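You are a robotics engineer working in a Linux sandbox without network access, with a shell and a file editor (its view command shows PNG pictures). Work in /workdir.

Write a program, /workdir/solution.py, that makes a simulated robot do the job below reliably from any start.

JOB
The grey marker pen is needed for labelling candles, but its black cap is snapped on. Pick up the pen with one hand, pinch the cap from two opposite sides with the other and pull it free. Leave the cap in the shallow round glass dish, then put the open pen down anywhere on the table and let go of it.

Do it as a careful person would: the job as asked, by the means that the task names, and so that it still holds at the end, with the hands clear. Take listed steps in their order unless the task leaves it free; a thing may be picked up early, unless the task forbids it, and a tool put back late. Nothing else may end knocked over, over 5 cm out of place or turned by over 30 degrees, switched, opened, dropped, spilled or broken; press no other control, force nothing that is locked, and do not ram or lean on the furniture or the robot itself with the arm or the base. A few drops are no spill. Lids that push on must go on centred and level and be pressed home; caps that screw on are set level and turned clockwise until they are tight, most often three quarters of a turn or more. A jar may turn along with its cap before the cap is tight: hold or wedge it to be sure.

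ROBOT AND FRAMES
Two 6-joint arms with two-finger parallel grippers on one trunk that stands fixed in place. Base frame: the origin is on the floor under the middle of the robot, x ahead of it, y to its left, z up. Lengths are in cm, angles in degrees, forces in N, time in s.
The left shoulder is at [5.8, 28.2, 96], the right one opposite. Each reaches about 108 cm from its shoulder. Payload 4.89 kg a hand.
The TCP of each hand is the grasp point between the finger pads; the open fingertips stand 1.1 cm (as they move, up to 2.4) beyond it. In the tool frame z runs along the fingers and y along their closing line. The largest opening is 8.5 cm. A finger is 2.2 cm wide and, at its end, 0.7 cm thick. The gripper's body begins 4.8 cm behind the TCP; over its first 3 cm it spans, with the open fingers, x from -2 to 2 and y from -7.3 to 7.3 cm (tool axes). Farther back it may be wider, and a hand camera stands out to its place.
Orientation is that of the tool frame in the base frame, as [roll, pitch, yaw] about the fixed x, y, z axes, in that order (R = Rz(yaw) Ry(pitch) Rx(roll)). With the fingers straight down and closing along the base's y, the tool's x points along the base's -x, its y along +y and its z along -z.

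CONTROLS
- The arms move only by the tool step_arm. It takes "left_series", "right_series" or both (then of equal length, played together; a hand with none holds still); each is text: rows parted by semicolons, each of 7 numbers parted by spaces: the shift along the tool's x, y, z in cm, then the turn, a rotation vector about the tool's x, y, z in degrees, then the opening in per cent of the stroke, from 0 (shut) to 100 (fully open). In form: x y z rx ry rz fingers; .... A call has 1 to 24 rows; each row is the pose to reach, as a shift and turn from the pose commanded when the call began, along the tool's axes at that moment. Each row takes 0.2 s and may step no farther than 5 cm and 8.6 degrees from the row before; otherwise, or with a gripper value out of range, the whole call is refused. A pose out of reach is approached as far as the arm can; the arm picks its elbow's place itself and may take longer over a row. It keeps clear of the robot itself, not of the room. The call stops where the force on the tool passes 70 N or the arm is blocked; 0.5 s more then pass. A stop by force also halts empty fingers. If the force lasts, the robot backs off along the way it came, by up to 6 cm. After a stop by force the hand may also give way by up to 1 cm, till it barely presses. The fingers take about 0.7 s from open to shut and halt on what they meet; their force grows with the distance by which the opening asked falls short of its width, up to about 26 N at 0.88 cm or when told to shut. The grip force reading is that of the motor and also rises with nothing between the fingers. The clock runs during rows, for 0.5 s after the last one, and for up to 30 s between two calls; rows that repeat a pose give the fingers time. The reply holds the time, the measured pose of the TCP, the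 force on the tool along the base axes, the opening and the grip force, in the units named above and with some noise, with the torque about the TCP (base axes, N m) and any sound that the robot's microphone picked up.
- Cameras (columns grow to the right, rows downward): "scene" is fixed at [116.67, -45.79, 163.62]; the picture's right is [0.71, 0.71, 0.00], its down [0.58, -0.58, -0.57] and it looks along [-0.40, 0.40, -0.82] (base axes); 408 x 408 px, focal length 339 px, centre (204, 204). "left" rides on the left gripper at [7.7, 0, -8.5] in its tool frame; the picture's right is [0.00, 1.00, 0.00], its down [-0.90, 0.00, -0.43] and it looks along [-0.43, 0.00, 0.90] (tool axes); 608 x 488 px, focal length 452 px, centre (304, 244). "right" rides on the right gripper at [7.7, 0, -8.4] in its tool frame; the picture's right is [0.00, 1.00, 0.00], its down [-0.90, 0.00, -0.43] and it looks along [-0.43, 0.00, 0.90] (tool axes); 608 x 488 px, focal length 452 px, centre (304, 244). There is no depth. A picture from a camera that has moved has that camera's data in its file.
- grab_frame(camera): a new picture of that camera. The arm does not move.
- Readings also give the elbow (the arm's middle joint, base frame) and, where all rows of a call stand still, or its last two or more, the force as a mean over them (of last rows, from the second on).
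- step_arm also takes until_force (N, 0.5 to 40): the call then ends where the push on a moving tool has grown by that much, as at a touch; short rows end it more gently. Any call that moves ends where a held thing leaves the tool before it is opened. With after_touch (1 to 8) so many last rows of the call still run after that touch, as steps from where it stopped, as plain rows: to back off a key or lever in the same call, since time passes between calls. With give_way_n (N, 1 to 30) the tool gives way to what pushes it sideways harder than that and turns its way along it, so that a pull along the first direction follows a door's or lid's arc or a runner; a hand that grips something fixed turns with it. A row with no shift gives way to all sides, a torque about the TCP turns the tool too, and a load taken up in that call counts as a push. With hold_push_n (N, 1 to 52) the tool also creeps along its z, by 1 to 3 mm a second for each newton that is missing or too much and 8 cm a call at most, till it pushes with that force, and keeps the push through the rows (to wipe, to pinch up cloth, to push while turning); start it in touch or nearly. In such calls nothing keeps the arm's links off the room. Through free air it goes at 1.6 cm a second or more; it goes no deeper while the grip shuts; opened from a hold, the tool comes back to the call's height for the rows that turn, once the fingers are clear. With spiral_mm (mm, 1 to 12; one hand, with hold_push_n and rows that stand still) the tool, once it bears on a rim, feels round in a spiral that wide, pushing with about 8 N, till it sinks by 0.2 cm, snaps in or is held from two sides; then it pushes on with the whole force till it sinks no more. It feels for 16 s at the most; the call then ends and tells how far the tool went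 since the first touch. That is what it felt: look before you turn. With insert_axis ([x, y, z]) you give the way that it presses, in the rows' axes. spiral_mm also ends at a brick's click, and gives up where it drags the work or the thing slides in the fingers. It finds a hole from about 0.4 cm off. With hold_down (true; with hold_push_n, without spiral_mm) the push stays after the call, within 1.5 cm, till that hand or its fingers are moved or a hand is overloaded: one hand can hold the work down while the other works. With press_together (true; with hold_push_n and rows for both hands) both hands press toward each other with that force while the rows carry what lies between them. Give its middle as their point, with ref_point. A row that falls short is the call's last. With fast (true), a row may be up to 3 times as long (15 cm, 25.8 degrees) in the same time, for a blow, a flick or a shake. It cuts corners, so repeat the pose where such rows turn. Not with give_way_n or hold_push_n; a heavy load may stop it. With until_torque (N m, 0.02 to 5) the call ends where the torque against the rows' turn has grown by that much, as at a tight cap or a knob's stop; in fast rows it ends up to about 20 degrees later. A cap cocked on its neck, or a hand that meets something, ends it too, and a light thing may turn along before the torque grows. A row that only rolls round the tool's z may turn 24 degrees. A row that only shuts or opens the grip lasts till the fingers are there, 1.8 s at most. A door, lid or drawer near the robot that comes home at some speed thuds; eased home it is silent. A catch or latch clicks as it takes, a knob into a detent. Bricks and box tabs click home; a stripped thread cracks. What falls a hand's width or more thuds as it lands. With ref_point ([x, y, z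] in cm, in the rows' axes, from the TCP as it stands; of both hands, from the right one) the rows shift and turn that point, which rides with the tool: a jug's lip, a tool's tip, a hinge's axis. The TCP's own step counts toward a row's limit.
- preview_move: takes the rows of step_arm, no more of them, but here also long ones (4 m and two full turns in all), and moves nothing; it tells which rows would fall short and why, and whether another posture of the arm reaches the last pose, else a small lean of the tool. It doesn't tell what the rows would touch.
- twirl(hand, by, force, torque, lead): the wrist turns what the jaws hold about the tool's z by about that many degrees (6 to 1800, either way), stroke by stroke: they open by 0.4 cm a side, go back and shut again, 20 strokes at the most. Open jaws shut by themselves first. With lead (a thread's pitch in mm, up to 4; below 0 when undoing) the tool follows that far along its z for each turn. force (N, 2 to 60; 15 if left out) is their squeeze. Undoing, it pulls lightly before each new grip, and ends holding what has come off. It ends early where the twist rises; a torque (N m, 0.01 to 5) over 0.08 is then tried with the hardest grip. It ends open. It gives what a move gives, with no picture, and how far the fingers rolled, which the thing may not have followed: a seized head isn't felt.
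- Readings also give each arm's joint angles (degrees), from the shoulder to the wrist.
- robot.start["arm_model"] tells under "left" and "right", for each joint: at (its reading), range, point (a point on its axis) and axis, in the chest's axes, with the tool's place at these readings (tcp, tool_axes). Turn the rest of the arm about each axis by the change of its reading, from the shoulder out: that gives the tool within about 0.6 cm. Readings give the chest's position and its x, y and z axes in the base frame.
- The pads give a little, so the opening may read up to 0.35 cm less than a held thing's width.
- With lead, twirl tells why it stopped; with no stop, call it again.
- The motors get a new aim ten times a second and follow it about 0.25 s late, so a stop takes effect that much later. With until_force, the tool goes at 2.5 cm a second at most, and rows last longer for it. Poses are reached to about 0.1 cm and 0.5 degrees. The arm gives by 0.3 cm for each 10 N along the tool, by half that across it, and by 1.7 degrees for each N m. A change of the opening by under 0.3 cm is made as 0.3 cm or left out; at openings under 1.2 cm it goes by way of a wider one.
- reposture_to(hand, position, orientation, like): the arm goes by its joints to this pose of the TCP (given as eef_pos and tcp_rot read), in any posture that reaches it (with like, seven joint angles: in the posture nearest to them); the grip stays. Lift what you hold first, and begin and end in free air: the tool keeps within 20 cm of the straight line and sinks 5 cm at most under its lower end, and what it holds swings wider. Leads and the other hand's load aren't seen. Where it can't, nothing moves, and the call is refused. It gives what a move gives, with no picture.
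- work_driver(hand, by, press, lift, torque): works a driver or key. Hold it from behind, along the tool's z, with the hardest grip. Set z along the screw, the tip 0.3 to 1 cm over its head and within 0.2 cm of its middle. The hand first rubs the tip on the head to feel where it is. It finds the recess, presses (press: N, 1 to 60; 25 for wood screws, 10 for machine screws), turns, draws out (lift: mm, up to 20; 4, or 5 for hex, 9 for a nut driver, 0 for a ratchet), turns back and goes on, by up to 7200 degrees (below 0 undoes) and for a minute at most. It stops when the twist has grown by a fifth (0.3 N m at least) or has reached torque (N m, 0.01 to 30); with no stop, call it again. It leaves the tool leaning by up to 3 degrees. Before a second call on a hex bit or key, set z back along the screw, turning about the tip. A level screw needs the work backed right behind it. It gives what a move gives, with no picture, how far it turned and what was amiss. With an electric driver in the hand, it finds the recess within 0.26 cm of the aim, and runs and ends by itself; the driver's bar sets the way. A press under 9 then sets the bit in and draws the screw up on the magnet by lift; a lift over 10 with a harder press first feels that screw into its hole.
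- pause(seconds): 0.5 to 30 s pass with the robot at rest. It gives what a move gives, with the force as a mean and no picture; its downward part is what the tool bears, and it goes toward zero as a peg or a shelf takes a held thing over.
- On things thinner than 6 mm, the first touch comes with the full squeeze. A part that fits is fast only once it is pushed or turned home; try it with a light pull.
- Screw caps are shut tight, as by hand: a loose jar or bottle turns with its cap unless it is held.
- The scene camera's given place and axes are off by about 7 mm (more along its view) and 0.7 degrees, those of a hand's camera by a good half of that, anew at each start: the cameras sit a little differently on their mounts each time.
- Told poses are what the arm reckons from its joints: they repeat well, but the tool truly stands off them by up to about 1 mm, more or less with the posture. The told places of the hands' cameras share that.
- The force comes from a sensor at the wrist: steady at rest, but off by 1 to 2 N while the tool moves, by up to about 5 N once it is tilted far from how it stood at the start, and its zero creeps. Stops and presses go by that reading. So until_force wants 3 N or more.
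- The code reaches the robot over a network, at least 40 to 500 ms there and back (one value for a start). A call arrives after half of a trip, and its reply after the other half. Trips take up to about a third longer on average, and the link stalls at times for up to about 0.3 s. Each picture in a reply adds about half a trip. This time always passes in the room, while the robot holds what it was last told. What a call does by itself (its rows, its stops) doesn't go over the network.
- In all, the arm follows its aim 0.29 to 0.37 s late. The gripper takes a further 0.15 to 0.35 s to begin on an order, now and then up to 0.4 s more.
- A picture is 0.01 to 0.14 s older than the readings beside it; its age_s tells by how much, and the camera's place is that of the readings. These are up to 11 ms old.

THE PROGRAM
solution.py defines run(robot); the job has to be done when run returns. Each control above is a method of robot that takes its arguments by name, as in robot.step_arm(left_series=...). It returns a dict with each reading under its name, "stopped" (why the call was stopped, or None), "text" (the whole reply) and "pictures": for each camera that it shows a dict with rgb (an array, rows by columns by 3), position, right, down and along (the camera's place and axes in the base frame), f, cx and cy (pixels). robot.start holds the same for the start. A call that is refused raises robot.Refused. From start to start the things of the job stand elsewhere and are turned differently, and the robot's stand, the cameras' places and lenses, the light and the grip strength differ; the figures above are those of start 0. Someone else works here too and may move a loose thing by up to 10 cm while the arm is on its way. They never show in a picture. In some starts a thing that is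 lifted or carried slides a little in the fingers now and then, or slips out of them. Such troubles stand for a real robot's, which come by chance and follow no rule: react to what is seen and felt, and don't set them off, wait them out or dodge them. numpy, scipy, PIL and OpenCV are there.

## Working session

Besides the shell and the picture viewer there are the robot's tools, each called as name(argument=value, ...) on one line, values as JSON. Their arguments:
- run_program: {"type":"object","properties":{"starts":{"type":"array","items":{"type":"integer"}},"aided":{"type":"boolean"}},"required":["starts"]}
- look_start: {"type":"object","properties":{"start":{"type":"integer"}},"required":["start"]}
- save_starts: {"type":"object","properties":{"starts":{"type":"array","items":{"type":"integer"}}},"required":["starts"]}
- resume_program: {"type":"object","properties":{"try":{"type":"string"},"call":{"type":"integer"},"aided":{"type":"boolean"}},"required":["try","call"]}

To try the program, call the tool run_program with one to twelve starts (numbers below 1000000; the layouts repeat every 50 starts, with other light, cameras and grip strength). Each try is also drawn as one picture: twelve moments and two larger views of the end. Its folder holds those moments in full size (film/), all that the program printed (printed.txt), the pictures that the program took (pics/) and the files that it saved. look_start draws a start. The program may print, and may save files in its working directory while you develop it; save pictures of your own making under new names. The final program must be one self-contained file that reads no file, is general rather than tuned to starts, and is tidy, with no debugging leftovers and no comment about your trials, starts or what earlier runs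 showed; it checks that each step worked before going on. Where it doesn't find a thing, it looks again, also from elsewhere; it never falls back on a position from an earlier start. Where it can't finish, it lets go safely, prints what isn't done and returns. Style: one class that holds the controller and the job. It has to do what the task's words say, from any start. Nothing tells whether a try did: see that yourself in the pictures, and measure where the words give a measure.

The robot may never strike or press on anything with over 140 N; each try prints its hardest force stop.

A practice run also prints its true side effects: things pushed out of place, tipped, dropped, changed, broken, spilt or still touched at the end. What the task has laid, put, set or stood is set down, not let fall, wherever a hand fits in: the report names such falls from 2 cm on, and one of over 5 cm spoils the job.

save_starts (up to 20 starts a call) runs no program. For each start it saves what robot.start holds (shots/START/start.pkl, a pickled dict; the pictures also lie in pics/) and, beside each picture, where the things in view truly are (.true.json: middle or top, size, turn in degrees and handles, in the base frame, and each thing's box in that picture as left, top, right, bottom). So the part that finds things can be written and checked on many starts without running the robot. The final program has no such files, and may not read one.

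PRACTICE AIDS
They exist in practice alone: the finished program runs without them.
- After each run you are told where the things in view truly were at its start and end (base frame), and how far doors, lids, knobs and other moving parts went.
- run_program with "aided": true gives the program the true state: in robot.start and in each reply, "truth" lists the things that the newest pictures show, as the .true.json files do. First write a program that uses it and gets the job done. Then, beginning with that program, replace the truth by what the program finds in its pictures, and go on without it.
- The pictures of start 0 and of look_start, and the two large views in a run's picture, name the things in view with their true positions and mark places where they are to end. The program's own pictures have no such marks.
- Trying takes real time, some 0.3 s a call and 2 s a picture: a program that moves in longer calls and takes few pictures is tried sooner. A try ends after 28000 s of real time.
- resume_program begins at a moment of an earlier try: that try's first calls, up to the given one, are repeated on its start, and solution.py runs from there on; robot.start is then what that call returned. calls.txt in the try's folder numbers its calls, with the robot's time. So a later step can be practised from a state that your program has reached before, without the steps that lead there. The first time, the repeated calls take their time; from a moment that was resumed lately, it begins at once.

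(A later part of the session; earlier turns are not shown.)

```bash
cd /workdir; sed -n 1,400p dev/p3.py
```

```text
# ---------------------------------------------------------------------------------------------
# The controller and the job

class Uncapper:
    """Does the job with two arms. A step that fails raises RuntimeError, which says what is amiss."""

    def __init__(self, robot):
        self.robot, self.reading = robot, robot.start
        chest, models = np.array(robot.start["chest position"]), robot.start["arm_model"]
        self.arms = {hand: SimpleNamespace(side=side, base=chest + models[hand]["point"][0],
                                           limits=np.array(models[hand]["range"])[JOINTS])
                     for hand, side in (("left", -1), ("right", 1))}
        self.opening = dict.fromkeys(OTHER, STROKE)
        self.load = dict.fromkeys(OTHER)
        self.mounts = {hand: np.zeros(6) for hand in OTHER}
        self.table = self.dish = self.points = self.distances = self.bare = None
        self.lying, self.misses = {}, Counter()
        self.surveys = 0
        self.steps = [("the cap is not pulled off", self.uncap), ("the cap is not in the dish", self.deliver_cap),
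                      ("the open pen is not put down", self.put_pen_down)]

    # Readings ----------------------------------------------------------------------------------

    def pose(self, hand):
        axes = Rotation.from_euler("xyz", self.reading[hand + "_tcp_rot"], degrees=True).as_matrix()
        return np.array(self.reading[hand + "_eef_pos"]), axes

    def joints(self, hand):
        return np.array(self.reading[hand + "_joint angles"])[JOINTS]

    def width(self, hand):
        return float(np.clip(self.reading[hand + "_gripper_width"], 0, STROKE))

    def shape(self, hand, load=None):
        return robot_shape(self.arms[hand], self.joints(hand), self.width(hand), load)

    def held_pose(self, hand):
        """The pose of the part in this hand: the cap's middle, yaw and dip."""
        (tcp, axes), load = self.pose(hand), self.load[hand]
        return np.r_[tcp + axes @ load.at, yaw_dip(axes @ load.axis)]

    def hold(self, hand, pen, span, grip):
        """Note that this hand holds that part of the pen, which has the given pose."""
        self.load[hand] = as_load(pen, span, grip, *self.pose(hand))

    def note_fall(self, hand, span):
        """Note that this part of the hand's load now lies under where it was held."""
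        x, y, _, yaw, _ = self.held_pose(hand)
        self.lying[span] = np.r_[x, y, self.table + PEN_RADIUS, yaw, 0]

    def holder(self, *spans):
        return next((hand for hand, load in self.load.items() if load and load.span in spans), None)

    def holds(self, hand, grip):
        """Whether the hand holds its load with about this grip."""
        now = self.load[hand] and self.load[hand].grip
        return bool(now) and abs(now.spot - grip.spot) < 1.5 and abs(now.lean - grip.lean) < 45

    def look(self, hand):
        picture = self.robot.grab_frame(camera=hand)["pictures"][hand]
        return make_view(hand, picture, self.mounts[hand], [self.shape(each) for each in OTHER])

    # The room ----------------------------------------------------------------------------------

    def draw_map(self, pen, span):
        """Turn the edge points, less the dish and this part of the pen, into two maps of distances.

        One tells how far the clutter is, the other how far the bare table goes on.
        """
        halo = np.where(self.points[:, 2] > pen[2] - 0.3, 3.0, 1.7)
        points = self.points = self.points[cKDTree(stretch(pen, span)).query(self.points)[0] > halo]
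        in_dish = (length(points[:, :2] - self.dish[:2]) < DISH_RADII[1] + 0.8) & (points[:, 2] < self.table + 3)
        points[in_dish, 2] = self.table
        cells = ((points - MAP_LOW) / CELL).astype(int)
        size = ((MAP_HIGH - MAP_LOW) / CELL).astype(int)
        tops = np.zeros(size[:2])
        np.maximum.at(tops, tuple(cells[:, :2].T), points[:, 2])
        patches = ndimage.label(ndimage.binary_dilation(tops > 0), np.ones((3, 3)))[0]
        tops[np.bincount(patches.ravel())[patches] < 40] = 0
        solid = np.where(tops > self.table + 1, tops, 0)[..., None] > MAP_LOW[2] + CELL * (np.arange(size[2]) + 0.25)
        self.distances = ndimage.distance_transform_edt(~solid, sampling=CELL)
        top = cv2.fillConvexPoly(np.zeros(size[:2], np.uint8), cv2.convexHull(cv2.findNonZero(np.uint8(tops > 0))), 1)
        self.bare = ndimage.distance_transform_edt((top > 0) & (tops == 0), sampling=CELL)

    @staticmethod
    def read_map(grid, points):
        cells = (points[..., :grid.ndim] - MAP_LOW[:grid.ndim]) / CELL - 0.5
        return ndimage.map_coordinates(grid, np.moveaxis(cells, -1, 0), order=1, mode="nearest")

    def floor(self, points):
        """The height of the table, or of the dish, under these points."""
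        radius = length(points[..., :2] - self.dish[:2])
        return self.table + np.interp(radius, [*DISH_RADII, 4.8, 5.2], [*DISH_HEIGHTS, DISH_HEIGHTS[1], 0])

    def novelty(self, pen, span):
        """A bonus for the match of a part that lies where the table was bare, as nothing else does."""
        if self.bare is None:
            return 0
        points = stretch(pen, span)
        return 0.15 * ((self.read_map(self.bare, points) > 0.5) & (points[..., 2] < self.table + 1.4)).mean(-1)

    def bare_spot(self):
        """A roomy spot of the table, not far from the robot's middle."""
        cells = lattice(MAP_LOW[:2], MAP_HIGH[:2], CELL)
        worth = np.minimum(self.bare, 8) - 0.08 * cells[..., 0] - 0.08 * np.abs(cells[..., 1])
        return cells[np.unravel_index(worth.argmax(), worth.shape)]

    # Planning ----------------------------------------------------------------------------------

    def crowding(self, hand, q, width, load, rival=None, landing=False):
        """The cost of postures: it grows as the arm nears the room, the other arm or its limits.

        On landing, the fingertips and the load may come down on the table or the dish.
        """
        arm = self.arms[hand]
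        centres, radii, wishes = robot_shape(arm, q, width, load)
        others, other_radii, _ = rival or self.shape(OTHER[hand], self.load[OTHER[hand]])
        near, others = centres.astype(np.float32), np.swapaxes(others, -1, -2).astype(np.float32)
        squares = dot(near, near)[..., None] + (others ** 2).sum(-2, keepdims=True) - 2 * near @ others
        gaps = (np.sqrt(np.abs(squares)) - other_radii.astype(np.float32)).min(-1) - radii - 0.6
        if self.distances is not None:
            heights = centres[..., 2] - self.floor(centres) - radii + 2 * landing * (radii < 1)
            gaps = np.minimum(gaps, np.minimum(self.read_map(self.distances, centres) - radii, 1.5 * heights))
        play = np.minimum(q - arm.limits[:, 0], arm.limits[:, 1] - q).min(-1)
        play = np.minimum(play, 55 - np.abs(q[..., 4] - 90))
        room = np.concatenate([gaps / wishes, (play[..., None] - 1)], -1)
        unease = np.exp(-np.maximum(room, 0))
        return (unease + 4 * unease ** 5).sum(-1) + BLOCKED * ((room < 0).any(-1) + np.maximum(-room, 0).sum(-1))

    def pose_cost(self, hand, tcps, axes, width, load, **options):
        """The cost of going to some poses, which lie along the last but one axis of `tcps`."""
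        q, slack = inverse(self.arms[hand], tcps, axes)
        costs = self.crowding(hand, q, width, load, **options) + np.exp(-np.maximum(slack, 0))
        costs += BLOCKED * (slack < 0.25) * (1.25 - slack) + BLOCKED * (np.abs(q[..., 5] - q[..., :1, 5]) > 150)
        return costs.max(-1) + 0.3 * costs.mean(-1) + length(q[..., 0, :] - self.joints(hand)) / 200

    def approach_cost(self, hand, tcp, axes, width, rival):
        """The cost of closing in on a grip."""
        tcps = tcp[:, None] - axes[:, None, :, 2] * np.array([[0], [2], [STANDOFF]])
        return self.pose_cost(hand, tcps, axes[:, None], width, None, rival=rival, landing=True)

    def settle(self, tcp, axes, width, load):
        """The place straight below or above at which the fingertips or the load touch down."""
        balls = tool_shape(width, load)
        balls = balls[balls[:, 3] < 1]
        centres = tcp[..., None, :] + balls[:, :3] @ np.swapaxes(axes, -1, -2)
        return tcp - UP * (centres[..., 2] - self.floor(centres) - balls[:, 3]).min(-1)[..., None]

    def landing(self, hand, load, pen, roll):
        """The pose that sets the load down from this pose, and the cost of that."""
        tcp, axes = carry_pose(load, pen, roll)
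        low = self.settle(tcp, axes, 2.0, load)
        tcps = low[:, None] + UP * np.array([[0], [2], [STANDOFF]])
        middle = low + axes @ (load.at + np.mean(load.span) * load.axis)
        fall = middle[:, 2] - self.floor(middle) - PEN_RADIUS
        cost = self.pose_cost(hand, tcps, axes[:, None], SNUG, load, landing=True)
        return low, axes, cost + 2 * fall + BLOCKED * (fall > 1.6)

    @staticmethod
    def cheapest(cost, starts, spread, what, most=BLOCKED):
        """The cheapest choice found from these starts, as arrays of one value each."""
        plans = [climb(lambda trials: -cost(*trials.T), start, spread, 22, 240) for start in starts]
        choice, score = max(plans, key=lambda plan: plan[1])
        if -score >= most:
            raise RuntimeError("there is no room or reach to " + what)
        return choice[:, None]

    def spilling(self, hand, axes):
        """The cost of pointing the pen down so steeply that a loose cap might slide off."""
        if self.holder(HUNG) != hand:
            return np.zeros(axes.shape[:-2])
        return BLOCKED * np.maximum(-yaw_dip(axes @ self.load[hand].axis)[1] - SAFE_SLOPE, 0)

    def plan_look(self, hand, pen, span, inward, distance):
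        """Two poses from which the hand's camera has a free view of a stretch, one from either side."""
        others, radii, _ = self.shape(OTHER[hand])
        points, sides = stretch(pen, span)[::2], np.array([1, -1])
        offsets = others - points[:, None]
        aim = span[inward < 0] + inward * min(distance / 3, (span[1] - span[0]) / 2)

        def poses(tilt, fan, lean, back, yaw):
            turn = np.stack([0 * yaw] * 3 + [yaw, 0 * yaw], -1)
            grip = Grip(aim, inward, lean[:, None], -back[:, None])
            return grip_pose((pen + turn)[:, None], grip, tilt[:, None] - fan[:, None] * sides)

        def cost(tilt, fan, lean, back, yaw):
            tcps, axes = poses(tilt, fan, lean, back, yaw)
            sights = (tcps + axes @ CAMERA_AT)[:, :, None] - points
            ahead = np.clip(np.einsum("nvpk,pbk->nvpb", unit(sights), offsets), 0, None)
            hidden = (dot(offsets, offsets) - ahead ** 2 < (radii + 0.3) ** 2).any(-1)
            lines = points[:, None] + sights[..., None, :] * np.linspace(0.15, 0.7, 8)[:, None]
            hidden |= self.read_map(self.distances, lines).min(-1) < 0.3
            awkward = (tilt / 40) ** 2 + ((fan - 30 + distance / 3) / 7) ** 2 + (yaw / 12) ** 2
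            awkward += np.hypot(1, (lean - 35) / 8) + np.hypot(1, (back - distance) / 2)
            total = self.pose_cost(hand, tcps, axes, OPEN, self.load[hand]) + self.spilling(hand, axes).max(-1)
            return total + 10 * hidden.mean((1, 2)) + awkward

        starts = [(0, 25, 35, distance, 0), (0, 20, 75, 25, 0)]
        tcps, axes = poses(*self.cheapest(cost, starts, (30, 5, 12, 4, 8), "look closely"))
        return zip(tcps[0], axes[0])

    def plan_grip(self, hand, pen, wish, width, freedom):
        """A grip, its pose and its cost; `freedom` scales how far it may depart from the wished one."""
        rival = self.shape(OTHER[hand])

        def choice(tilt, spot, lean, depth):
            grip = Grip(wish.spot + spot, wish.inward, wish.lean + lean, wish.depth + depth)
            tcp, axes = grip_pose(pen, grip, tilt)
            lowest = np.maximum(self.settle(tcp, axes, 1.0, None), self.settle(tcp, axes, width, None))
            lift = np.maximum(lowest[..., 2] + 0.1 - tcp[..., 2], 0)
            return grip, tcp + lift[..., None] * UP, axes, lift

        def cost(tilt, spot, lean, depth):
            grip, tcp, axes, lift = choice(tilt, spot, lean, depth)
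            overlap = grip.depth * np.cos(np.radians(grip.lean)) + np.abs(np.sin(np.radians(grip.lean))) - lift
            departure = (spot / 0.35) ** 2 + (lean / 15) ** 2 + ((depth - lift) / 0.25) ** 2
            total = self.approach_cost(hand, tcp, axes, width, rival) + (tilt / 40) ** 2 + departure / freedom ** 2
            return total + BLOCKED * (overlap < 0)

        spread = (25, freedom / 3, 15 * freedom, freedom / 4)
        best = self.cheapest(cost, [(0, 0, 0, 0)], spread, "take hold")
        return *choice(*best[:, 0])[:3], cost(*best)[0]

    def plan_handover(self, giver, grip):
        """The pose in which one hand holds the pen low over bare table for the other's grip."""
        taker, load = OTHER[giver], self.load[giver]

        def cost(x, y, z, yaw, dip, roll, tilt):
            pen = np.stack([x, y, z, yaw, dip], -1)
            (tcp, axes), (other_tcp, other_axes) = carry_pose(load, pen, roll), grip_pose(pen, grip, tilt)
            q = inverse(self.arms[giver], tcp, axes)[0][:, None]
            other_q = inverse(self.arms[taker], other_tcp, other_axes)[0][:, None]
            rival = robot_shape(self.arms[giver], q, 1.0, None)
            tcps = tcp[:, None] - axes[:, None, :, 2] * np.array([[0], [STANDOFF]])
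            total = self.pose_cost(giver, tcps, axes[:, None], OPEN, load,
                                   rival=robot_shape(self.arms[taker], other_q, OPEN, None))
            tcps = other_tcp[:, None] + np.stack([0 * tcp, -STANDOFF * other_axes[..., 2],
                                                  -PULL * grip.inward * heading(yaw, dip)], 1)
            total += self.pose_cost(taker, tcps, other_axes[:, None], OPEN, None, rival=rival)
            total += 6 * np.exp(-self.read_map(self.bare, stretch(pen, PEN)) / 3).mean(-1)
            return total + 0.15 * (z - self.table) + (tilt / 20) ** 2 + (dip / 10) ** 2 + BLOCKED * (np.abs(dip) > 15)

        starts = [(*self.bare_spot(), self.table + 12, yaw, 0, 0, 0) for yaw in (-135, -45, 45, 135)]
        choice = self.cheapest(cost, starts, (6, 8, 6, 30, 5, 30, 15), "pass the pen")[:, 0]
        return carry_pose(load, choice[:5], choice[5])

    def plan_laying(self, hand):
        """The pose that lays the hand's load flat on bare table."""
        load, now = self.load[hand], self.held_pose(hand)

        def pen(x, y, yaw):
            return np.stack([x, y, self.table + 0 * x, yaw, 0 * x], -1)

        def cost(x, y, yaw, roll):
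            bare = self.read_map(self.bare, stretch(pen(x, y, yaw), PEN)).min(-1)
            total = self.landing(hand, load, pen(x, y, yaw), roll)[2]
            return total + 10 * np.exp(-bare / 3) + BLOCKED * (bare < 1) + (roll / 10) ** 2

        starts = [(*self.bare_spot(), now[3] + turn, 0) for turn in (-60, 60, 180)]
        x, y, yaw, roll = self.cheapest(cost, starts, (6, 8, 40, 5), "lay " + NAMES[load.span] + " down")
        tcp, axes, _ = self.landing(hand, load, pen(x, y, yaw), roll)
        return tcp[0], axes[0]

    def plan_placing(self, hand, load, most):
        """The poses above the dish and in it with which the held cap is set down."""
        def cap(x, y, yaw, dip):
            return np.stack([x, y, self.table + 0 * x, yaw, dip], -1)

        def cost(x, y, yaw, dip, roll):
            toppling = heading(yaw, 0) * (CAP[1] * np.sign(dip) * (np.cos(np.radians(dip)) - 1))[:, None]
            out = length((stretch(cap(x, y, yaw, 0 * dip), CAP) + toppling[:, None] - self.dish)[..., :2]).max(-1)
            return self.landing(hand, load, cap(x, y, yaw, dip), roll)[2] + (out - CAP[1]) ** 2 + BLOCKED * (out > 3.4)

        bearing = yaw_dip(self.dish - self.arms[hand].base)[0]
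        starts = [(*self.dish[:2], bearing + turn, 15, -0.7 * turn) for turn in (-40, -15, 15, 40)]
        x, y, yaw, dip, roll = self.cheapest(cost, starts, (0.7, 0.7, 12, 12, 15), "set the cap in the dish", most)
        tcp, axes, _ = self.landing(hand, load, cap(x, y, yaw, dip), roll)
        return [(tcp[0] + STANDOFF * UP, axes[0]), (tcp[0], axes[0])]

    def plan_tipping(self, hand):
        """Poses that bring the loose cap low over the dish and tip the pen till the cap slides off."""
        load = self.load[hand]

        def poses(x, y, yaw, roll, low, slope, steep, back):
            zero = 0 * x
            heights = np.stack([low + 5, low, zero + 1, zero + 1.1, zero + 1.2], -1)
            slopes = np.stack([zero + SAFE_SLOPE - 2, zero + SAFE_SLOPE + 3, slope, (slope + steep) / 2, steep], -1)
            yaw = yaw[..., None] + 0 * slopes
            tips = np.stack(np.broadcast_arrays(x[..., None], y[..., None], self.table + 0.4 + heights), -1)
            tips -= heading(yaw, 0) * (back[..., None] * [0, 0, 0, 0.4, 1])[..., None]
            pens = np.concatenate([tips + heading(yaw, slopes) * load.span[0], np.stack([yaw + 180, -slopes], -1)], -1)
            return carry_pose(load, pens, roll[..., None])

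        def cost(x, y, yaw, roll, low, slope, steep, back):
            landing = np.stack([x, y], -1) - heading(yaw, 0)[:, :2] * (0.8 + 0.4 * back[:, None])
            out = length(landing - self.dish[:2])
            total = self.pose_cost(hand, *poses(x, y, yaw, roll, low, slope, steep, back), 1.0, load, landing=True)
            total += 1.5 * out ** 2 + back ** 2 + (roll / 15) ** 2 + low / 2
            total += np.exp((slope - 30) / 2.5) + ((steep - 44) / 3) ** 2
            return total + BLOCKED * ((out > 3.2) | (slope < SAFE_SLOPE + 4) | (steep < 35) | (low < 1.2))

        bearing = yaw_dip(self.dish - self.arms[hand].base)[0]
        starts = [(*self.dish[:2], bearing + turn, 0, 4, 29, 42, 0) for turn in (-20, 0, 20)]
        tcps, axes = poses(*self.cheapest(cost, starts, (1, 1, 10, 10, 2, 3, 3, 0.7), "tip the cap into the dish"))
        return list(zip(tcps[0], axes[0]))

    def plan_path(self, hand, goal):
        """Joint angles along a curve to the goal that keeps clear of everything."""
        start, load = self.joints(hand), self.load[hand]
        width = max(self.width(hand), self.opening[hand])

        def curve(bends, count):
            t = np.linspace(0, 1, count)[:, None]
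            bends = bends[..., None, :]
            return start + t * (goal - start) + 3 * t * (1 - t) * ((1 - t) * bends[..., :6] + t * bends[..., 6:])

        def cost(*bends):
            bends = np.stack(bends, -1)
            q = curve(bends, count)[:, 1:-1]
            costs = self.crowding(hand, q, width, load)
            if load:
                tcps, axes, _ = forward(self.arms[hand], q)
                costs += 0.03 * (tcps[..., 2] - self.table) + self.spilling(hand, axes)
            return costs.max(-1) + costs.mean(-1) + dot(bends, bends) / 3000

        count = int(np.clip(np.abs(goal - start).max() / 4, 10, 26))
        bends = np.zeros(12)
        if cost(*bends[:, None])[0] > 2:
            bends = self.cheapest(cost, [bends], [8, 12, 12, 12, 10, 10] * 2, "move the %s arm" % hand)[:, 0]
        return curve(bends, 200)

    # Moving ------------------------------------------------------------------------------------

    def send(self, hand, tcps, axes, **options):
        """One call of step_arm through these poses."""
        tcp, frame = self.pose(hand)
        turns = Rotation.from_matrix(frame.T @ axes).as_rotvec(degrees=True)
        rows = np.c_[(tcps - tcp) @ frame, turns, np.full(len(tcps), 100 * self.opening[hand] / STROKE)]
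        series = "; ".join(" ".join("%.3f" % value for value in row) for row in rows)
        self.reading = self.robot.step_arm(**{hand + "_series": series}, **options)
        self.check_loads()

    def check_loads(self):
        """Note and raise the loss of a load: the fingers have shut, or a loose cap is heard to land."""
        for hand, load in self.load.items():
            slipped = load and self.width(hand) < 0.45
            if load and load.span == HUNG and (slipped or "thud" in self.reading["text"]):
                self.note_fall(hand, CAP)
                load.span = BARREL
                if not slipped:
                    raise RuntimeError("the cap has fallen off the nib")
            if slipped:
                self.note_fall(hand, load.span)
                self.load[hand] = None
                raise RuntimeError("%s has slipped from the %s hand" % (NAMES[load.span], hand))

    def follow(self, hand, tcps, axes, step, **options):
        """Play a finely sampled path, easing in and out; gives whether an awaited touch ended it."""
        turns = np.degrees(Rotation.from_matrix(axes[1:] @ np.swapaxes(axes[:-1], 1, 2)).magnitude())
        effort = np.r_[0, np.cumsum(np.maximum(length(np.diff(tcps, axis=0)) / step, turns / 6.5) + 1e-9)]
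        calls = int(effort[-1] / 19) + 1
        share = effort[-1] / calls
        paces = np.r_[0.4, np.ones(int(share)), 0.45, 0.15]
        for call in range(calls):
            rows = np.searchsorted(effort, share * (call + np.cumsum(paces) / paces.sum()) - 1e-6)
            self.send(hand, tcps[rows], axes[rows], **options)
            stopped, leant = self.reading["stopped"], "leant on" in self.reading["text"]
            if stopped and options and not leant:
                return True
            misses = length(tcps - self.pose(hand)[0])
            if stopped or leant or misses[rows[-1]] > 1.5:
                rows = np.searchsorted(effort, effort[misses.argmin()] - np.arange(0.5, 3, 0.5))
                self.send(hand, tcps[rows], axes[rows])
                raise RuntimeError("the %s arm was held up" % hand)
        return False

    def straight(self, hand, tcp, axes=None, step=2.0, **options):
        start, frame = self.pose(hand)
        turn = np.zeros(3) if axes is None else Rotation.from_matrix(frame.T @ axes).as_rotvec()
        t = np.linspace(0, 1, 200)[:, None]
        frames = frame @ Rotation.from_rotvec(t * turn).as_matrix()
        return self.follow(hand, start + t * (tcp - start), frames, step, **options)

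    def shift(self, hand, offset, step=2.0):
        self.straight(hand, self.pose(hand)[0] + offset, None, step)

    def swing(self, hand, q):
        """Move through free air to these joint angles."""
        tcps, axes, _ = forward(self.arms[hand], self.plan_path(hand, q))
        self.follow(hand, tcps, axes, 1.6 if self.holder(HUNG) == hand else 3.5)

    def travel(self, hand, tcp, axes):
        self.swing(hand, inverse(self.arms[hand], tcp, axes)[0])

    def fingers(self, hand, opening):
        self.opening[hand] = opening
        tcp, axes = self.pose(hand)
        self.send(hand, tcp[None], axes[None])
```

```bash
cd /workdir; sed -n 401,800p dev/p3.py
```

```text
    def let_go(self, hand, away=None):
        """Open a little, so that what was held settles between the fingers, then wider, and leave."""
        self.load[hand] = None
        self.fingers(hand, self.width(hand) + 0.7)
        self.fingers(hand, 2.6)
        self.shift(hand, STANDOFF * (-self.pose(hand)[1][:, 2] if away is None else away))

    # Looking -----------------------------------------------------------------------------------

    def sweep(self, hand):
        """Pictures of the table along both arcs, from other places at each survey."""
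        views, phase = [], (0, 0.4, -0.4)[self.surveys % 3]
        if not self.load[hand]:
            self.fingers(hand, STROKE)
        for step, *postures in ARCS:
            for k in range(-5, 6):
                self.swing(hand, np.r_[(k + phase) * step, postures[k % 2]] * [1, 1, 1, 1, 1, self.arms[hand].side])
                views.append(self.look(hand))
        self.swing(hand, REST)
        return views

    def survey(self, span=None):
        """Search the table for the dish and a part of the pen; with two empty hands, also map it."""
        hands = [hand for hand in OTHER if hand != self.holder(HUNG)]
        for hand in hands:
            self.swing(hand, REST)
        views = [view for hand in hands for view in self.sweep(hand)]
        self.surveys += 1
        if not any(self.load.values()):
            self.mounts = calibrate(views)
            self.points = point_cloud(views)
            self.table = table_height(self.points)
        if not self.find_dish(views, (70, -60), (135, 50), 0.2) and not self.dish_stays(views):
            raise RuntimeError("the dish is not to be seen")
        self.table = (self.table + self.dish[2] - DISH_HEIGHTS[1]) / 2
        if span:
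            pen, score = find_part(views, (66, -55), (126, 50), self.table + HEIGHTS, span, self.novelty)
            if score < 0.62:
                raise RuntimeError(NAMES[span] + " is not to be seen")
            self.lying[span] = pen
            self.draw_map(pen, span)

    def find_dish(self, views, low, high, doubt=0):
        """Note the dish's place if it shows clearly within this rectangle; gives whether it does."""
        z = self.table + DISH_HEIGHTS[1] if doubt else self.dish[2]
        dish, score = find_rim(views, low, high, z, doubt)
        if score > 0.42:
            self.dish = dish
        return score > 0.42

    def dish_stays(self, views):
        """Whether the dish is at its last place; a faint match is enough for that."""
        if self.dish is None:
            return False
        dish, score = climb(lambda centres: rim_scores(views, centres), self.dish, (0.4, 0.4, 0), 6, 150)
        return score > 0.19 and length(dish - self.dish) < 0.8

    def look_at(self, hand, pen, span, inward, distance):
        if not self.load[hand]:
            self.fingers(hand, OPEN)
        views = []
        for tcp, axes in self.plan_look(hand, pen, span, inward, distance):
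            self.travel(hand, tcp, axes)
            views.append(self.look(hand))
        return views

    def inspect_lying(self, hand, span, inward):
        """Measure a lying part from near by; if it is not there, search for it from farther off."""
        for _ in range(3):
            expected = self.lying.pop(span)
            views = self.look_at(hand, expected, span, inward, NEAR)
            pen, score = fit_pen(views, expected, span, 0.7, UP)
            if score + self.novelty(pen, span) > 0.72 and length(stretch(pen, span) - stretch(expected, span)).max() < 3:
                self.lying[span] = pen
                return pen
            views += self.look_at(hand, expected, span, inward, FAR)
            middle = stretch(expected, span).mean(0)[:2]
            pen, score = find_part(views, middle - 22, middle + 22, self.table + HEIGHTS, span, self.novelty)
            if score < 0.7:
                break
            self.lying[span] = pen
        raise RuntimeError(NAMES[span] + " is not where it was")

    def inspect_held(self, giver, inward):
        """Measure how the pen sits in one hand, with the other hand's camera."""
        load, expected = self.load[giver], self.held_pose(giver)
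        views = self.look_at(OTHER[giver], expected, load.span, inward, NEAR)
        fits = [fit_pen(views, expected, load.span, spread, self.pose(giver)[1][:, 1]) for spread in (0.6, 2.0)]
        pen, score = max(fits, key=lambda fit: fit[1])
        if score < 0.55:
            raise RuntimeError("the pen is not to be seen in the %s hand" % giver)
        self.hold(giver, pen, load.span, load.grip)
        return pen

    def inspect_dish(self, hand):
        """Measure the dish's place, following it if it has been moved; gives the last views."""
        for distance in (NEAR, FAR, NEAR):
            place, bearing = self.dish, yaw_dip(self.dish - self.arms[hand].base)[0]
            views = self.look_at(hand, np.r_[place, bearing, 0], (-4, 4), 1, distance)
            if self.dish_stays(views):
                return views
            self.find_dish(views, place[:2] - 17, place[:2] + 17)
        self.survey()
        raise RuntimeError("the dish has been moved")

    def hover(self, hand, plan):
        """Go to the first of some poses planned for the dish, see that it is still there, and give the rest."""
        poses = plan()
        self.travel(hand, *poses[0])
        if not self.dish_stays([self.look(hand)]):
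            self.inspect_dish(hand)
            poses = plan()
            self.travel(hand, *poses[0])
        return poses[1:]

    def sight_seat(self, hand):
        """Where the hand must go to seat its cap, as its camera shows cap and pen; it cannot tell their heights."""
        view, (tcp, axes) = self.look(hand), self.pose(hand)
        for each, load in self.load.items():
            shift = best_shift(view, self.held_pose(each), load.span, axes[:, 1], (1.5, 0.5), 0.03)
            load.at += shift @ self.pose(each)[1]
        return tcp + self.held_pose(OTHER[hand])[:3] - self.held_pose(hand)[:3]

    # Handling ----------------------------------------------------------------------------------

    def pinch(self, hand, tcp, axes):
        """Close in on a grip from the standoff and shut the fingers; withdraws if that fails."""
        opening = self.opening[hand]
        self.straight(hand, tcp - 3 * axes[:, 2], axes)
        self.straight(hand, tcp, axes, 0.5, until_force=5)
        if length(self.pose(hand)[0] - tcp) < 0.6:
            self.fingers(hand, 0)
            if 0.6 < self.width(hand) < 1.7:
                return
        self.fingers(hand, opening)
        self.straight(hand, tcp - STANDOFF * axes[:, 2], axes)
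        raise RuntimeError("the %s hand has missed its grip" % hand)

    def pick(self, hand, span, wish):
        pen = self.inspect_lying(hand, span, wish.inward)
        grip, tcp, axes, _ = self.plan_grip(hand, pen, wish, SNUG, 1.0)
        self.travel(hand, tcp - STANDOFF * axes[:, 2], axes)
        self.fingers(hand, SNUG)
        if length(best_shift(self.look(hand), pen, span, heading(pen[3] + 90, 0), (3.5, 3.5), 0.08)) > 0.9:
            raise RuntimeError(NAMES[span] + " has been moved")
        self.misses[hand, wish] += 1
        self.pinch(hand, tcp, axes)
        self.misses.clear()
        self.hold(hand, self.lying.pop(span), span, grip)
        self.shift(hand, 5 * UP, 1.0)

    def fetch(self, span, options):
        """Pick a part up with the best of these hands and grips; the earlier ones are preferred."""
        if span not in self.lying:
            self.survey(span)
        costs = {}
        for rank, (hand, wish) in enumerate(options):
            with contextlib.suppress(RuntimeError):
                cost = self.plan_grip(hand, self.lying[span], wish, SNUG, 1.0)[3]
                costs[hand, wish] = cost + 8 * np.sqrt(rank) + 6 * self.misses[hand, wish]
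        if not costs:
            del self.lying[span]
            raise RuntimeError(NAMES[span] + " is out of reach")
        hand, wish = min(costs, key=costs.get)
        if self.load[hand]:
            self.pass_on(hand, self.clear_grip(self.load[hand].grip))
        elif not self.load[OTHER[hand]]:
            self.swing(OTHER[hand], REST)
        self.pick(hand, span, wish)

    def present(self, giver, wish):
        """Hold the pen out for the other hand's grip; gives the pen's pose, and that hand's."""
        self.travel(giver, *self.plan_handover(giver, wish))
        pen = self.inspect_held(giver, wish.inward)
        return pen, *self.plan_grip(OTHER[giver], pen, wish, OPEN, 0.1)[1:3]

    def join(self, giver, wish):
        """Grip the pen with the other hand too."""
        taker = OTHER[giver]
        pen, tcp, axes = self.present(giver, wish)
        self.travel(taker, tcp - STANDOFF * axes[:, 2], axes)
        self.pinch(taker, tcp, axes)
        self.hold(taker, pen, self.load[giver].span, wish)

    def pass_on(self, giver, wish):
        self.join(giver, wish)
        self.let_go(giver)
        self.swing(giver, REST)

    @staticmethod
    def clear_grip(*taken):
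        """A grip on the barrel that is clear of these."""
        return next(grip for grip in (MIDDLE_GRIP, FRONT_GRIP, REAR_GRIP)
                    if all(abs(grip.spot - other.spot) > 3 for other in taken))

    def regrip(self, hand, wish):
        """Pass the pen to and fro till this hand holds it with this grip."""
        while not self.holds(hand, wish):
            holder = self.holder(PEN, HUNG, BARREL)
            now = self.load[holder].grip
            if holder == hand:
                self.pass_on(holder, self.clear_grip(now, wish))
            else:
                self.pass_on(holder, wish if abs(now.spot - wish.spot) > 3 else FRONT_GRIP)

    def set_down(self, hand, tcp, axes):
        """Lower the load from the standoff above this pose till it touches, and let go."""
        self.straight(hand, tcp + UP, axes, 1.5)
        touched = self.straight(hand, tcp - 2.5 * UP, axes, 0.25, until_force=3)
        if not touched:
            self.straight(hand, tcp + STANDOFF * UP, axes)
            raise RuntimeError("there is nothing under the %s hand" % hand)
        self.shift(hand, 0.1 * UP)
        self.note_fall(hand, self.load[hand].span)
        self.let_go(hand, UP)

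    def lay(self, hand):
        """Lay the load on bare table; a pen held from behind changes hands first. Gives the hand that did it."""
        if self.holds(hand, END_GRIP):
            self.pass_on(hand, MIDDLE_GRIP)
            hand = OTHER[hand]
        self.swing(OTHER[hand], REST)
        tcp, axes = self.plan_laying(hand)
        self.travel(hand, tcp + STANDOFF * UP, axes)
        self.set_down(hand, tcp, axes)
        return hand

    def reaches_dish(self, hand, load):
        try:
            self.plan_placing(hand, load, 14)
        except RuntimeError:
            return False
        return True

    def place_cap(self, hand):
        """Set the cap down in the dish; gives views from the way back."""
        self.set_down(hand, *self.hover(hand, lambda: self.plan_placing(hand, self.load[hand], 20))[0])
        return self.inspect_dish(hand)

    def thread(self, hand, axis):
        """Try to slide the cap over the pen's neck, up to its seat; gives whether it got there.

        A dry run comes first: it must meet nothing, and push neither part back in the fingers.
        """
        self.straight(hand, self.sight_seat(hand) - 3 * axis, None, 0.8)
        seat = self.sight_seat(hand)
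        self.straight(hand, seat - 2.8 * axis, None, 0.8)
        if self.straight(hand, seat - 0.15 * axis, None, 0.15, until_force=4):
            return False
        self.straight(hand, seat - 3 * axis, None, 0.5)
        if length(self.sight_seat(hand) - seat) > 0.25:
            return False
        touched = self.straight(hand, seat + 0.9 * axis, None, 0.15, until_force=4)
        return touched and abs(dot(self.pose(hand)[0] - seat, axis)) < 0.5

    def hang_cap(self, hand):
        """Slide the cap back over the nib, trying higher and lower if need be, and leave it there unsnapped."""
        holder = OTHER[hand]
        if length(self.held_pose(hand)[:3] - self.held_pose(holder)[:3]) > PULL + 1:
            pen, tcp, axes = self.present(holder, self.load[hand].grip)
            self.travel(hand, tcp - PULL * heading(*pen[3:]), axes)
        axis = heading(*self.held_pose(holder)[3:])
        across = np.cross(axis, self.pose(hand)[1][:, 1]) @ self.pose(holder)[1]
        for rise in np.diff([0, 0, 1, -1, 2, -2, 0, 3, -3, 4, -4, 5, -5, 0]):
            self.load[holder].at += 0.25 * rise * across
            if self.thread(hand, axis):
                self.shift(hand, -0.6 * axis, 0.3)
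                self.shift(hand, 0.4 * axis, 0.3)
                self.load[holder].span = HUNG
                self.let_go(hand)
                self.swing(hand, REST)
                return
            self.shift(hand, -3 * axis, 0.8)
        self.shift(hand, -4 * axis)
        raise RuntimeError("the cap does not go over the nib")

    def tip_cap(self):
        """Carry the loose cap to the dish on the nib and let it slide off; gives views from the way back."""
        self.regrip("right", END_GRIP)
        for tcp, axes in self.hover("right", lambda: self.plan_tipping("right")):
            self.straight("right", tcp, axes, 0.8)
        self.load["right"].span = BARREL
        back, views = heading(*self.held_pose("right")[3:]), []
        for way in (4 * back, 3 * back + 2 * UP):
            self.shift("right", way)
            views.append(self.look("right"))
        return views

    # The job -----------------------------------------------------------------------------------

    def uncap(self):
        """Pick the pen up, pinch the cap with the other hand and pull it free.

        For a dish within the fingers' reach the right hand gets the cap, else the pen's rear end.
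        """
        if not self.holder(PEN) and PEN not in self.lying:
            self.survey(PEN)
        level = np.zeros(5)
        near = self.reaches_dish("right", as_load(level, CAP, CAP_GRIP, *grip_pose(level, CAP_GRIP, 0)))
        holder, puller = ("left", "right") if near else ("right", "left")
        if not self.holder(PEN):
            self.fetch(PEN, [(holder, REAR_GRIP), (puller, TIP_GRIP), (puller, REAR_GRIP), (holder, TIP_GRIP)])
        self.regrip("left", REAR_GRIP if near else TIP_GRIP)
        self.join("left", CAP_GRIP if near else END_GRIP)
        self.shift(puller, -PULL * heading(*self.held_pose(puller)[3:]), 0.4)
        self.load[puller].span, self.load[holder].span = CAP, BARREL

    def fetch_barrel(self):
        if not self.holder(BARREL):
            grips = (MIDDLE_GRIP, MIDDLE_GRIP._replace(inward=-1), REAR_GRIP)
            self.fetch(BARREL, [(hand, grip) for hand in OTHER if not self.load[hand] for grip in grips])

    def in_dish(self, cap):
        return length(stretch(cap, CAP)[:, :2] - self.dish[:2]).max() < DISH_RADII[1] and cap[2] < self.table + 2

    def shows_cap_in_dish(self, views):
        low, high, heights = self.dish[:2] - 7, self.dish[:2] + 7, self.table + np.array([0.7, 1.3])
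        cap, score = find_part(views, low, high, heights, CAP, self.novelty)
        return score > 0.6 and self.in_dish(cap) and self.dish_stays(views)

    def deliver_cap(self):
        """Leave the cap in the dish. One beyond the fingers' reach gets it from the tip of the pen."""
        if not self.holder(CAP, HUNG):
            if CAP not in self.lying:
                self.survey(CAP)
                if self.in_dish(self.lying[CAP]):
                    return
            hands = sorted(OTHER, key=lambda hand: (bool(self.load[hand]), hand == "left"))
            grips = (CAP_GRIP, CAP_GRIP._replace(spot=-CAP_GRIP.spot, inward=-1))
            self.fetch(CAP, [(hand, grip) for hand in hands for grip in grips])
        hand = self.holder(CAP)
        if hand and self.reaches_dish(hand, self.load[hand]):
            views = self.place_cap(hand)
        else:
            if hand:
                self.fetch_barrel()
                self.hang_cap(hand)
            hand, views = "right", self.tip_cap()
        self.lying.pop(CAP, None)
        if not self.shows_cap_in_dish(views) and not self.shows_cap_in_dish(self.inspect_dish(hand)):
            raise RuntimeError("the cap is not to be seen in the dish")

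    def put_pen_down(self):
        """Lay the open pen on the table and see that it stays there."""
        self.fetch_barrel()
        hand = self.lay(self.holder(BARREL))
        inward = np.sign(dot(heading(*self.lying[BARREL][3:]), self.pose(hand)[1][:, 0]))
        if self.inspect_lying(hand, BARREL, int(inward))[2] > self.table + 1.5:
            raise RuntimeError("the open pen does not lie on the table")
        self.swing(hand, REST)

    def regroup(self):
        """After a setback, leave the pen to one hand and get both hands into free air."""
        if all(load and load.span != CAP for load in self.load.values()):
            self.let_go("right")
        for hand, load in self.load.items():
            if self.crowding(hand, self.joints(hand), self.width(hand), load) >= BLOCKED:
                self.shift(hand, 2 * UP - 4 * self.pose(hand)[1][:, 2], 1.0)

    def give_up(self):
        """Lay down what is held, withdraw, and say what is not done."""
        for hand in OTHER:
            with contextlib.suppress(RuntimeError, self.robot.Refused):
                if self.load[hand]:
                    self.lay(hand)
                self.swing(hand, REST)
        print("Not done: " + "; ".join(lack for lack, _ in self.steps) + ".")

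    def work(self):
        """Take the steps in turn; after a setback, take the step again from how things then are."""
        setbacks = 0
        while self.steps and setbacks < 25 and self.surveys < 7:
            try:
                self.steps[0][1]()
                self.steps.pop(0)
            except (RuntimeError, self.robot.Refused) as setback:
                print("Setback: %s." % setback)
                setbacks += 1
                with contextlib.suppress(RuntimeError, self.robot.Refused):
                    self.regroup()
        if self.steps:
            self.give_up()


def run(robot):
    Uncapper(robot).work()
```

```bash
cd /workdir; cat dev/dbg.py; cat dev/lg.sh dev/sum.sh; ls runs/034_start319; tail -5 runs/034_start319/printed.txt; tail -8 runs/034_start319/calls.txt | cut -c1-200; tail -20 runs/034_start319/log.txt | cut -c1-200
```

```text
import pickle, time, traceback
np.set_printoptions(precision=2, suppress=True, linewidth=170)
LOG = open('log.txt', 'w', buffering=1); FITS = []; _print = print
def log(*a): _print(*a, file=LOG)
def print(*a): _print(*a); log('!!', *a)
class Spy:
    def __init__(s, robot): s.r = robot; s.start = robot.start; s.Refused = robot.Refused; s.T = {}; s.n = 0; s.t = 0; s.seen = {}
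    def grab_frame(s, **k):
        r = s.r.grab_frame(**k); s.n += 1
        for t in r.get('truth', []):
            if t['name'] not in ('marker pen', 'marker cap', 'glass dish'): continue
            c = np.array(t['centre']); old = s.T.get(t['name'])
            if old is None or length(old - c) > .25:
                log('      truth', s.n, t['name'], c, t.get('yaw'), t.get('tilt')); s.T[t['name']] = c
            s.seen[t['name']] = (s.n, c, t.get('yaw'), t.get('tilt'))
        return r
    def __getattr__(s, name):
        def call(**k):
            r = getattr(s.r, name)(**k); s.n += 1; s.t = r['time_s']; h = 'left' if 'left_series' in k else 'right'
            extra = [l[:110] for l in r['text'].split('\n') if not l.startswith(('left_', 'right_', 'chest', 'time_s', 'stopped')) and 'joints allow' not in l]
            if r['stopped'] or extra: log('    >>', s.n, h, str(r['stopped'])[:70], extra, r[h + '_eef_pos'], 'F', r[h + '_contact_force'], 'w', r['left_gripper_width'], r['right_gripper_width'])
            return r
        return call
STOP = [None]; RESUME = []; STATES = {}; ACT = [None]
def save(s):
    d = {k: v for k, v in s.__dict__.items() if k not in ('robot', 'reading', 'steps', 'points', 'distances', 'bare', 'load', 'misses')}
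    d['load'] = {h: l and dict(l.__dict__, grip=tuple(l.grip)) for h, l in s.load.items()}; d['left_steps'] = len(s.steps)
    STATES[s.robot.n] = pickle.dumps(d); pickle.dump(STATES, open('states.pkl', 'wb'))
def restore(u, run, n, maprun=None):
    d = pickle.loads(pickle.load(open('/workdir/runs/%s/states.pkl' % run, 'rb'))[n]); u.steps = u.steps[-d.pop('left_steps'):]
    d['load'] = {h: l and SimpleNamespace(**dict(l, grip=Grip(*l['grip']))) for h, l in d['load'].items()}; u.__dict__.update(d)
    p, dist, u.bare = pickle.load(open('/workdir/runs/%s/map%d.pkl' % (maprun or run, u.surveys), 'rb')); u.points = p.astype(float); u.distances = dist.astype(float); u.robot.n = n
def trace(name):
    f = getattr(Uncapper, name)
    def g(s, *a, **k):
        log('[%d t=%.0f] %s' % (s.robot.n, s.robot.t, name), *[NAMES.get(x, x) if not isinstance(x, Grip) else x.spot for x in a if isinstance(x, (str, int, tuple))]); save(s)
        if name == STOP[0]: raise SystemExit
        r = f(s, *a, **k); save(s)
        if name == 'survey':
            log('  table %.2f' % s.table, 'dish', s.dish); pickle.dump((s.points.astype(np.float32), s.distances.astype(np.float16), s.bare), open('map%d.pkl' % s.surveys, 'wb'))
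        if name in ('pinch',): log('  w', s.width('left'), s.width('right'), 'F', s.reading['left_contact_force'], s.reading['right_contact_force'])
        return r
    setattr(Uncapper, name, g)
for n in 'survey pick join pinch set_down place_cap hang_cap thread tip_cap lay regroup give_up inspect_dish'.split():
    if hasattr(Uncapper, n): trace(n)
_ch = Uncapper.cheapest
def cheapest(cost, starts, spread, what, most=BLOCKED):
    c = _ch(cost, starts, spread, what, 1e9); v = cost(*c)[0]
    if len(c) < 12 and not what.startswith('look') or v > 12: log('  plan', what, c[:, 0] if len(c) < 12 else '', 'cost %.1f' % v)
    if v >= most: raise RuntimeError("there is no room or reach to " + what)
    return c
Uncapper.cheapest = staticmethod(cheapest)
_look = Uncapper.look
def look(s, hand):
    v = _look(s, hand); v.n = s.robot.n; v.mount = s.mounts[hand].copy(); v.q = {h: (s.joints(h), s.width(h)) for h in OTHER}; return v
Uncapper.look = look
DEPTH = [0]
def errors(pen, span):
    T = SPY[0].seen; out = ''
    if pen is None: return out
    ax = heading(*pen[3:])
    for name, at in (('marker pen', 5.8), ('marker cap', span[0] - CAP[0])):
        if name in T and T[name][0] > SPY[0].n - 4 and span != (CAP if name == 'marker pen' else BARREL):
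            e = pen[:3] + at * ax - T[name][1]
            out += ' | %s al %.2f ac %.2f' % (name[7:], e @ ax, length(e - ax * (e @ ax)))
            if name == 'marker pen' or span == CAP: out += ' yaw %.0f dip %.0f' % ((pen[3] - T[name][2] + 90 + 180) % 360 - 180, pen[4] - 90 + T[name][3])
    return out
def shown(f):
    def g(*a, **k):
        DEPTH[0] += 1
        try: r = f(*a, **k)
        finally: DEPTH[0] -= 1
        if not DEPTH[0]:
            span = a[2] if f.__name__ == "fit_pen" else a[4]
            log('  ', f.__name__, r[0], '%.2f' % r[1], errors(r[0], span) if f.__name__ != 'find_rim' else '')
            FITS.append((f.__name__, [(v.n, v.hand, v.mount if hasattr(v, 'mount') else None, v.q) for v in a[0]], a[1:5], r, dict(SPY[0].seen)))
            pickle.dump(FITS, open('fits.pkl', 'wb'))
        return r
    return g
find_rim, find_part, fit_pen = shown(find_rim), shown(find_part), shown(fit_pen)
SPY = []
_run = run
def run(robot):
    spy = Spy(robot); SPY.append(spy); t0 = time.process_time()
    try:
        if RESUME:
            spy.start = dict(pickle.load(open('/workdir/shots/%d/start.pkl' % (int(RESUME[0].split('start')[1]) % 50), 'rb')), **robot.start)
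            u = Uncapper(spy); restore(u, *RESUME); (ACT[0] or Uncapper.work)(u)
        else: _run(spy)
    except SystemExit: pass
    except Exception: (log(traceback.format_exc()), _print('CRASH'))
    spy.grab_frame(camera='scene'); print('end calls %d t %.0f cpu %.0f' % (spy.n, spy.t, time.process_time() - t0))
_sight = Uncapper.sight_seat
def sight_seat(s, hand):
    old = s.pose(hand)[0] + s.held_pose(OTHER[hand])[:3] - s.held_pose(hand)[:3]; r = _sight(s, hand); log('   sight', r, 'moved', (r - old) @ turned('ZY', *s.held_pose(hand)[3:])); return r
Uncapper.sight_seat = sight_seat
_bs = best_shift
def best_shift(view, pen, span, across, reach, step):
    r = _bs(view, pen, span, across, reach, step)
    if step > .05: log('   glance', r)
    return r
_ds = Uncapper.dish_stays
def dish_stays(s, views):
    r = _ds(s, views); log('   stays', len(views), r, s.dish is not None and '%.2f' % climb(lambda c: rim_scores(views, c), s.dish, (0.4, 0.4, 0), 6, 150)[1]); return r
Uncapper.dish_stays = dish_stays
# compact log: sh dev/lg.sh RUN...
for r in "$@"; do echo "== $r"; grep -v "take hold\|pass the pen\|^  w \|truth.*marker pen\|find_part.*pen al.*dip\|  table " /workdir/runs/$r/log.txt | sed 's/stopped in row \([0-9]*\) ([a-z ]*): the force on the tool changed[a-z ]*/touch/; s/  */ /g' | cut -c1-${W:-150} | head -${N:-70}; done
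# one-screen summary of runs
for r in "$@"; do d=/workdir/runs/$r; echo "== $r"; grep -h "^!!\|left the tool\|leant\|Traceback\|Error\|heard: [a-z, ]*\(thud\|snap\)" $d/log.txt | sed 's/stopped in row \([0-9]*\) ([a-z ]*): /r\1 /; s/  */ /g' | cut -c1-150 | head -${N:-14}; grep -h "truth.*marker cap" $d/log.txt | tail -1 | sed 's/  */ /g'; done
calls.txt
film
film.png
log.txt
pics
printed.txt
solution.py
states.pkl
91 110.7 s step_arm
92 110.9 s grab_frame
93 112.6 s step_arm
94 112.7 s grab_frame
95 114.6 s step_arm
96 114.8 s grab_frame
97 118.9 s step_arm
98 122.9 s step_arm
[0 t=0] survey the pen
      truth 5 marker pen [102.    7.2  85. ] 0.0 90
      truth 5 glass dish [115.  -19.9  76.7] -90.0 0
      truth 28 marker cap [101.9  13.   85. ] 0.0 90
```

```bash
cd /workdir; cat dev/off.py; cat dev/sim.py | head -80; free -m; ls runs/034_start319/pics | wc -l; ls runs/034_start319/pics | head -5; df -h /workdir | tail -1; dmesg 2>/dev/null | tail -5; cat /sys/fs/cgroup/memory.max /sys/fs/cgroup/memory.events /sys/fs/cgroup/memory.peak 2>/dev/null
```

```text
import glob,json,pickle,time,sys,os
exec(open('/workdir/dev/p1.py').read()); exec(open('/workdir/dev/p2.py').read())
np.set_printoptions(precision=2,suppress=True,linewidth=170)
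def arms(st):
    s=pickle.load(open(f'/workdir/shots/{st%50}/start.pkl','rb'))
    return {h:SimpleNamespace(side=1 if h=='right' else -1,base=np.array(s['chest position'])+s['arm_model'][h]['point'][0],limits=np.array(s['arm_model'][h]['range'])[JOINTS]) for h in OTHER}
def loadv(f,A,mounts=None,width=8.5):
    j=json.load(open(f[:-4]+'.json')); j['rgb']=cv2.imread(f)[...,::-1].copy(); h=f.split('_')[-1][:-4]
    R=np.column_stack([j['right'],j['down'],j['along']])@CAMERA_AXES.T; p=np.array(j['position'])-R@CAMERA_AT
    v=make_view(h,j,mounts[h] if mounts else np.zeros(6),[robot_shape(A[h],inverse(A[h],p,R)[0],width,None)]); v.rgb=j['rgb']; v.name=os.path.basename(f); return v
def pics(run): return [f for f in sorted(glob.glob(f'/workdir/runs/{run}/pics/*.png')) if '/000_' not in f and 'scene' not in f]
def truth(st):
    T={}
    for c in ['scene','left','right']:
        for t in json.load(open(f'/workdir/shots/{st%50}/pics/000_{c}.true.json'))['things']: T[t['name']]=np.array(t['centre'])
    return T
def survey(run,n=44):
    st=int(run.split('start')[1]); A=arms(st); V=[loadv(f,A) for f in pics(run)[:n]]; c=f'/workdir/dev/c_{run}.pkl'
    if not os.path.exists(c):
        t=time.time(); m=calibrate(V); t1=time.time(); P=point_cloud(V); print('times',t1-t,time.time()-t1); pickle.dump((m,P),open(c,'wb'))
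    m,P=pickle.load(open(c,'rb'))
    for v in V: remount(v,m[v.hand])
    return st,A,V,m,P
def hpic(P,k=6):
    H=np.zeros((85*k,140*k),np.float32); ij=((P[:,:2]-MAP_LOW[:2])*k).astype(int); ok=(ij>=0).all(1)&(ij<H.shape).all(1)
    np.maximum.at(H,(ij[ok,0],ij[ok,1]),P[ok,2]); H=cv2.dilate(H,np.ones((2,2)))
    im=cv2.applyColorMap(np.clip((H-73)*8.5,0,255).astype(np.uint8),cv2.COLORMAP_TURBO); im[H==0]=0
    return im[::-1,::-1].copy()
exec(open('/workdir/dev/off.py').read()); exec(open('/workdir/dev/p3.py').read())
class Fake:
    """kinematic stand-in: plays rows exactly"""
    class Refused(Exception): pass
    def __init__(s,st):
        s.start=pickle.load(open(f'/workdir/shots/{st%50}/start.pkl','rb')); s.r=dict(s.start); s.A=arms(st); s.log=[]
    def step_arm(s,**k):
        h='left' if 'left_series' in k else 'right'; rows=np.array([[float(x) for x in r.split()] for r in k[h+'_series'].split(';')])
        assert len(rows)<=24,len(rows)
        p=np.array(s.r[h+'_eef_pos']); R=Rotation.from_euler('xyz',s.r[h+'_tcp_rot'],degrees=True).as_matrix()
        P=p+rows[:,:3]@R.T; Rs=R@Rotation.from_rotvec(rows[:,3:6],degrees=True).as_matrix()
        assert length(np.diff(np.r_[[p],P],axis=0)).max()<5
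        Q=np.r_[[R],Rs]; assert np.degrees(Rotation.from_matrix(Q[1:]@Q[:-1].transpose(0,2,1)).magnitude()).max()<8.6
        q,sl=inverse(s.A[h],P,Rs); s.log+=[(h,x) for x in q]
        s.r=dict(s.r); s.r[h+'_eef_pos']=P[-1]; s.r[h+'_tcp_rot']=Rotation.from_matrix(Rs[-1]).as_euler('xyz',degrees=True)
        s.r[h+'_joint angles']=np.insert(q[-1],2,0); s.r[h+'_gripper_width']=max(1.0,rows[-1,6]*.085); s.r['text']=''; s.r['stopped']='touch' if k.get('until_force') in (3,4) else None
        return s.r
def offline(run):
    st=int(run.split('start')[1]); m,P=pickle.load(open(f'/workdir/dev/c_{run}.pkl','rb')); T=truth(st)
    u=Uncapper(Fake(st)); u.points=P; u.table=76.; u.dish=T['glass dish']+[0,0,.55]; u.lying[PEN]=np.r_[T['marker pen']+[0,5.8,0],-90,0]; u.draw_map(u.lying[PEN],PEN); u.T=T
    u.swing('left',REST); u.swing('right',REST)
    return u
def verbose():
    global fit_pen,find_rim,find_part,project,best_shift; best_shift=lambda *a:np.zeros(3); Uncapper.dish_stays=lambda s,v:True
    ch=Uncapper.cheapest
    def cheapest(cost,starts,spread,what,most=BLOCKED):
        t=time.time(); c=ch(cost,starts,spread,what,1e9); v=cost(*c)[0]
        if len(c)<12 or v>12: print('  ',what,c[:,0] if len(c)<12 else '','cost %.2f'%v,'%.1fs'%(time.time()-t),flush=True)
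        if v>=most: raise RuntimeError(what)
        return c
    Uncapper.cheapest=staticmethod(cheapest)
    Uncapper.look=lambda s,h:None
    fit_pen=lambda v,p,s,sp,n:(p,1); project=lambda v,p:p
    find_rim=lambda v,lo,hi,z,d:(np.r_[(np.array(lo)+hi)/2,z],1)
    Uncapper.sight_seat=lambda s,h:s.pose(h)[0]+s.held_pose(OTHER[h])[:3]-s.held_pose(h)[:3]; Uncapper.thread=lambda s,h,a:(s.straight(h,s.sight_seat(h)),True)[1]
    find_part=lambda v,lo,hi,z,sp,b:(np.r_[(np.array(lo)+hi)/2,z[0],0,0],1)
def frommap(run,n=1):
    st=int(run.split('start')[1]); T=truth(st); u=Uncapper(Fake(st)); p,dist,u.bare=pickle.load(open(f'/workdir/runs/{run}/map{n}.pkl','rb')); u.points=p.astype(float); u.distances=dist.astype(float)
    u.table=76.; u.dish=T['glass dish']+[0,0,.55]; u.lying[PEN]=np.r_[T['marker pen']+[0,5.8,0],-90,0]; u.T=T
    u.swing('left',REST); u.swing('right',REST); return u
               total        used        free      shared  buff/cache   available
Mem:            3984         351        3618          13         237        3633
Swap:              0           0           0
94
000_left.json
000_left.png
000_right.json
000_right.png
000_scene.json
/dev/vda        252G  3.5G   78G   5% /
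```

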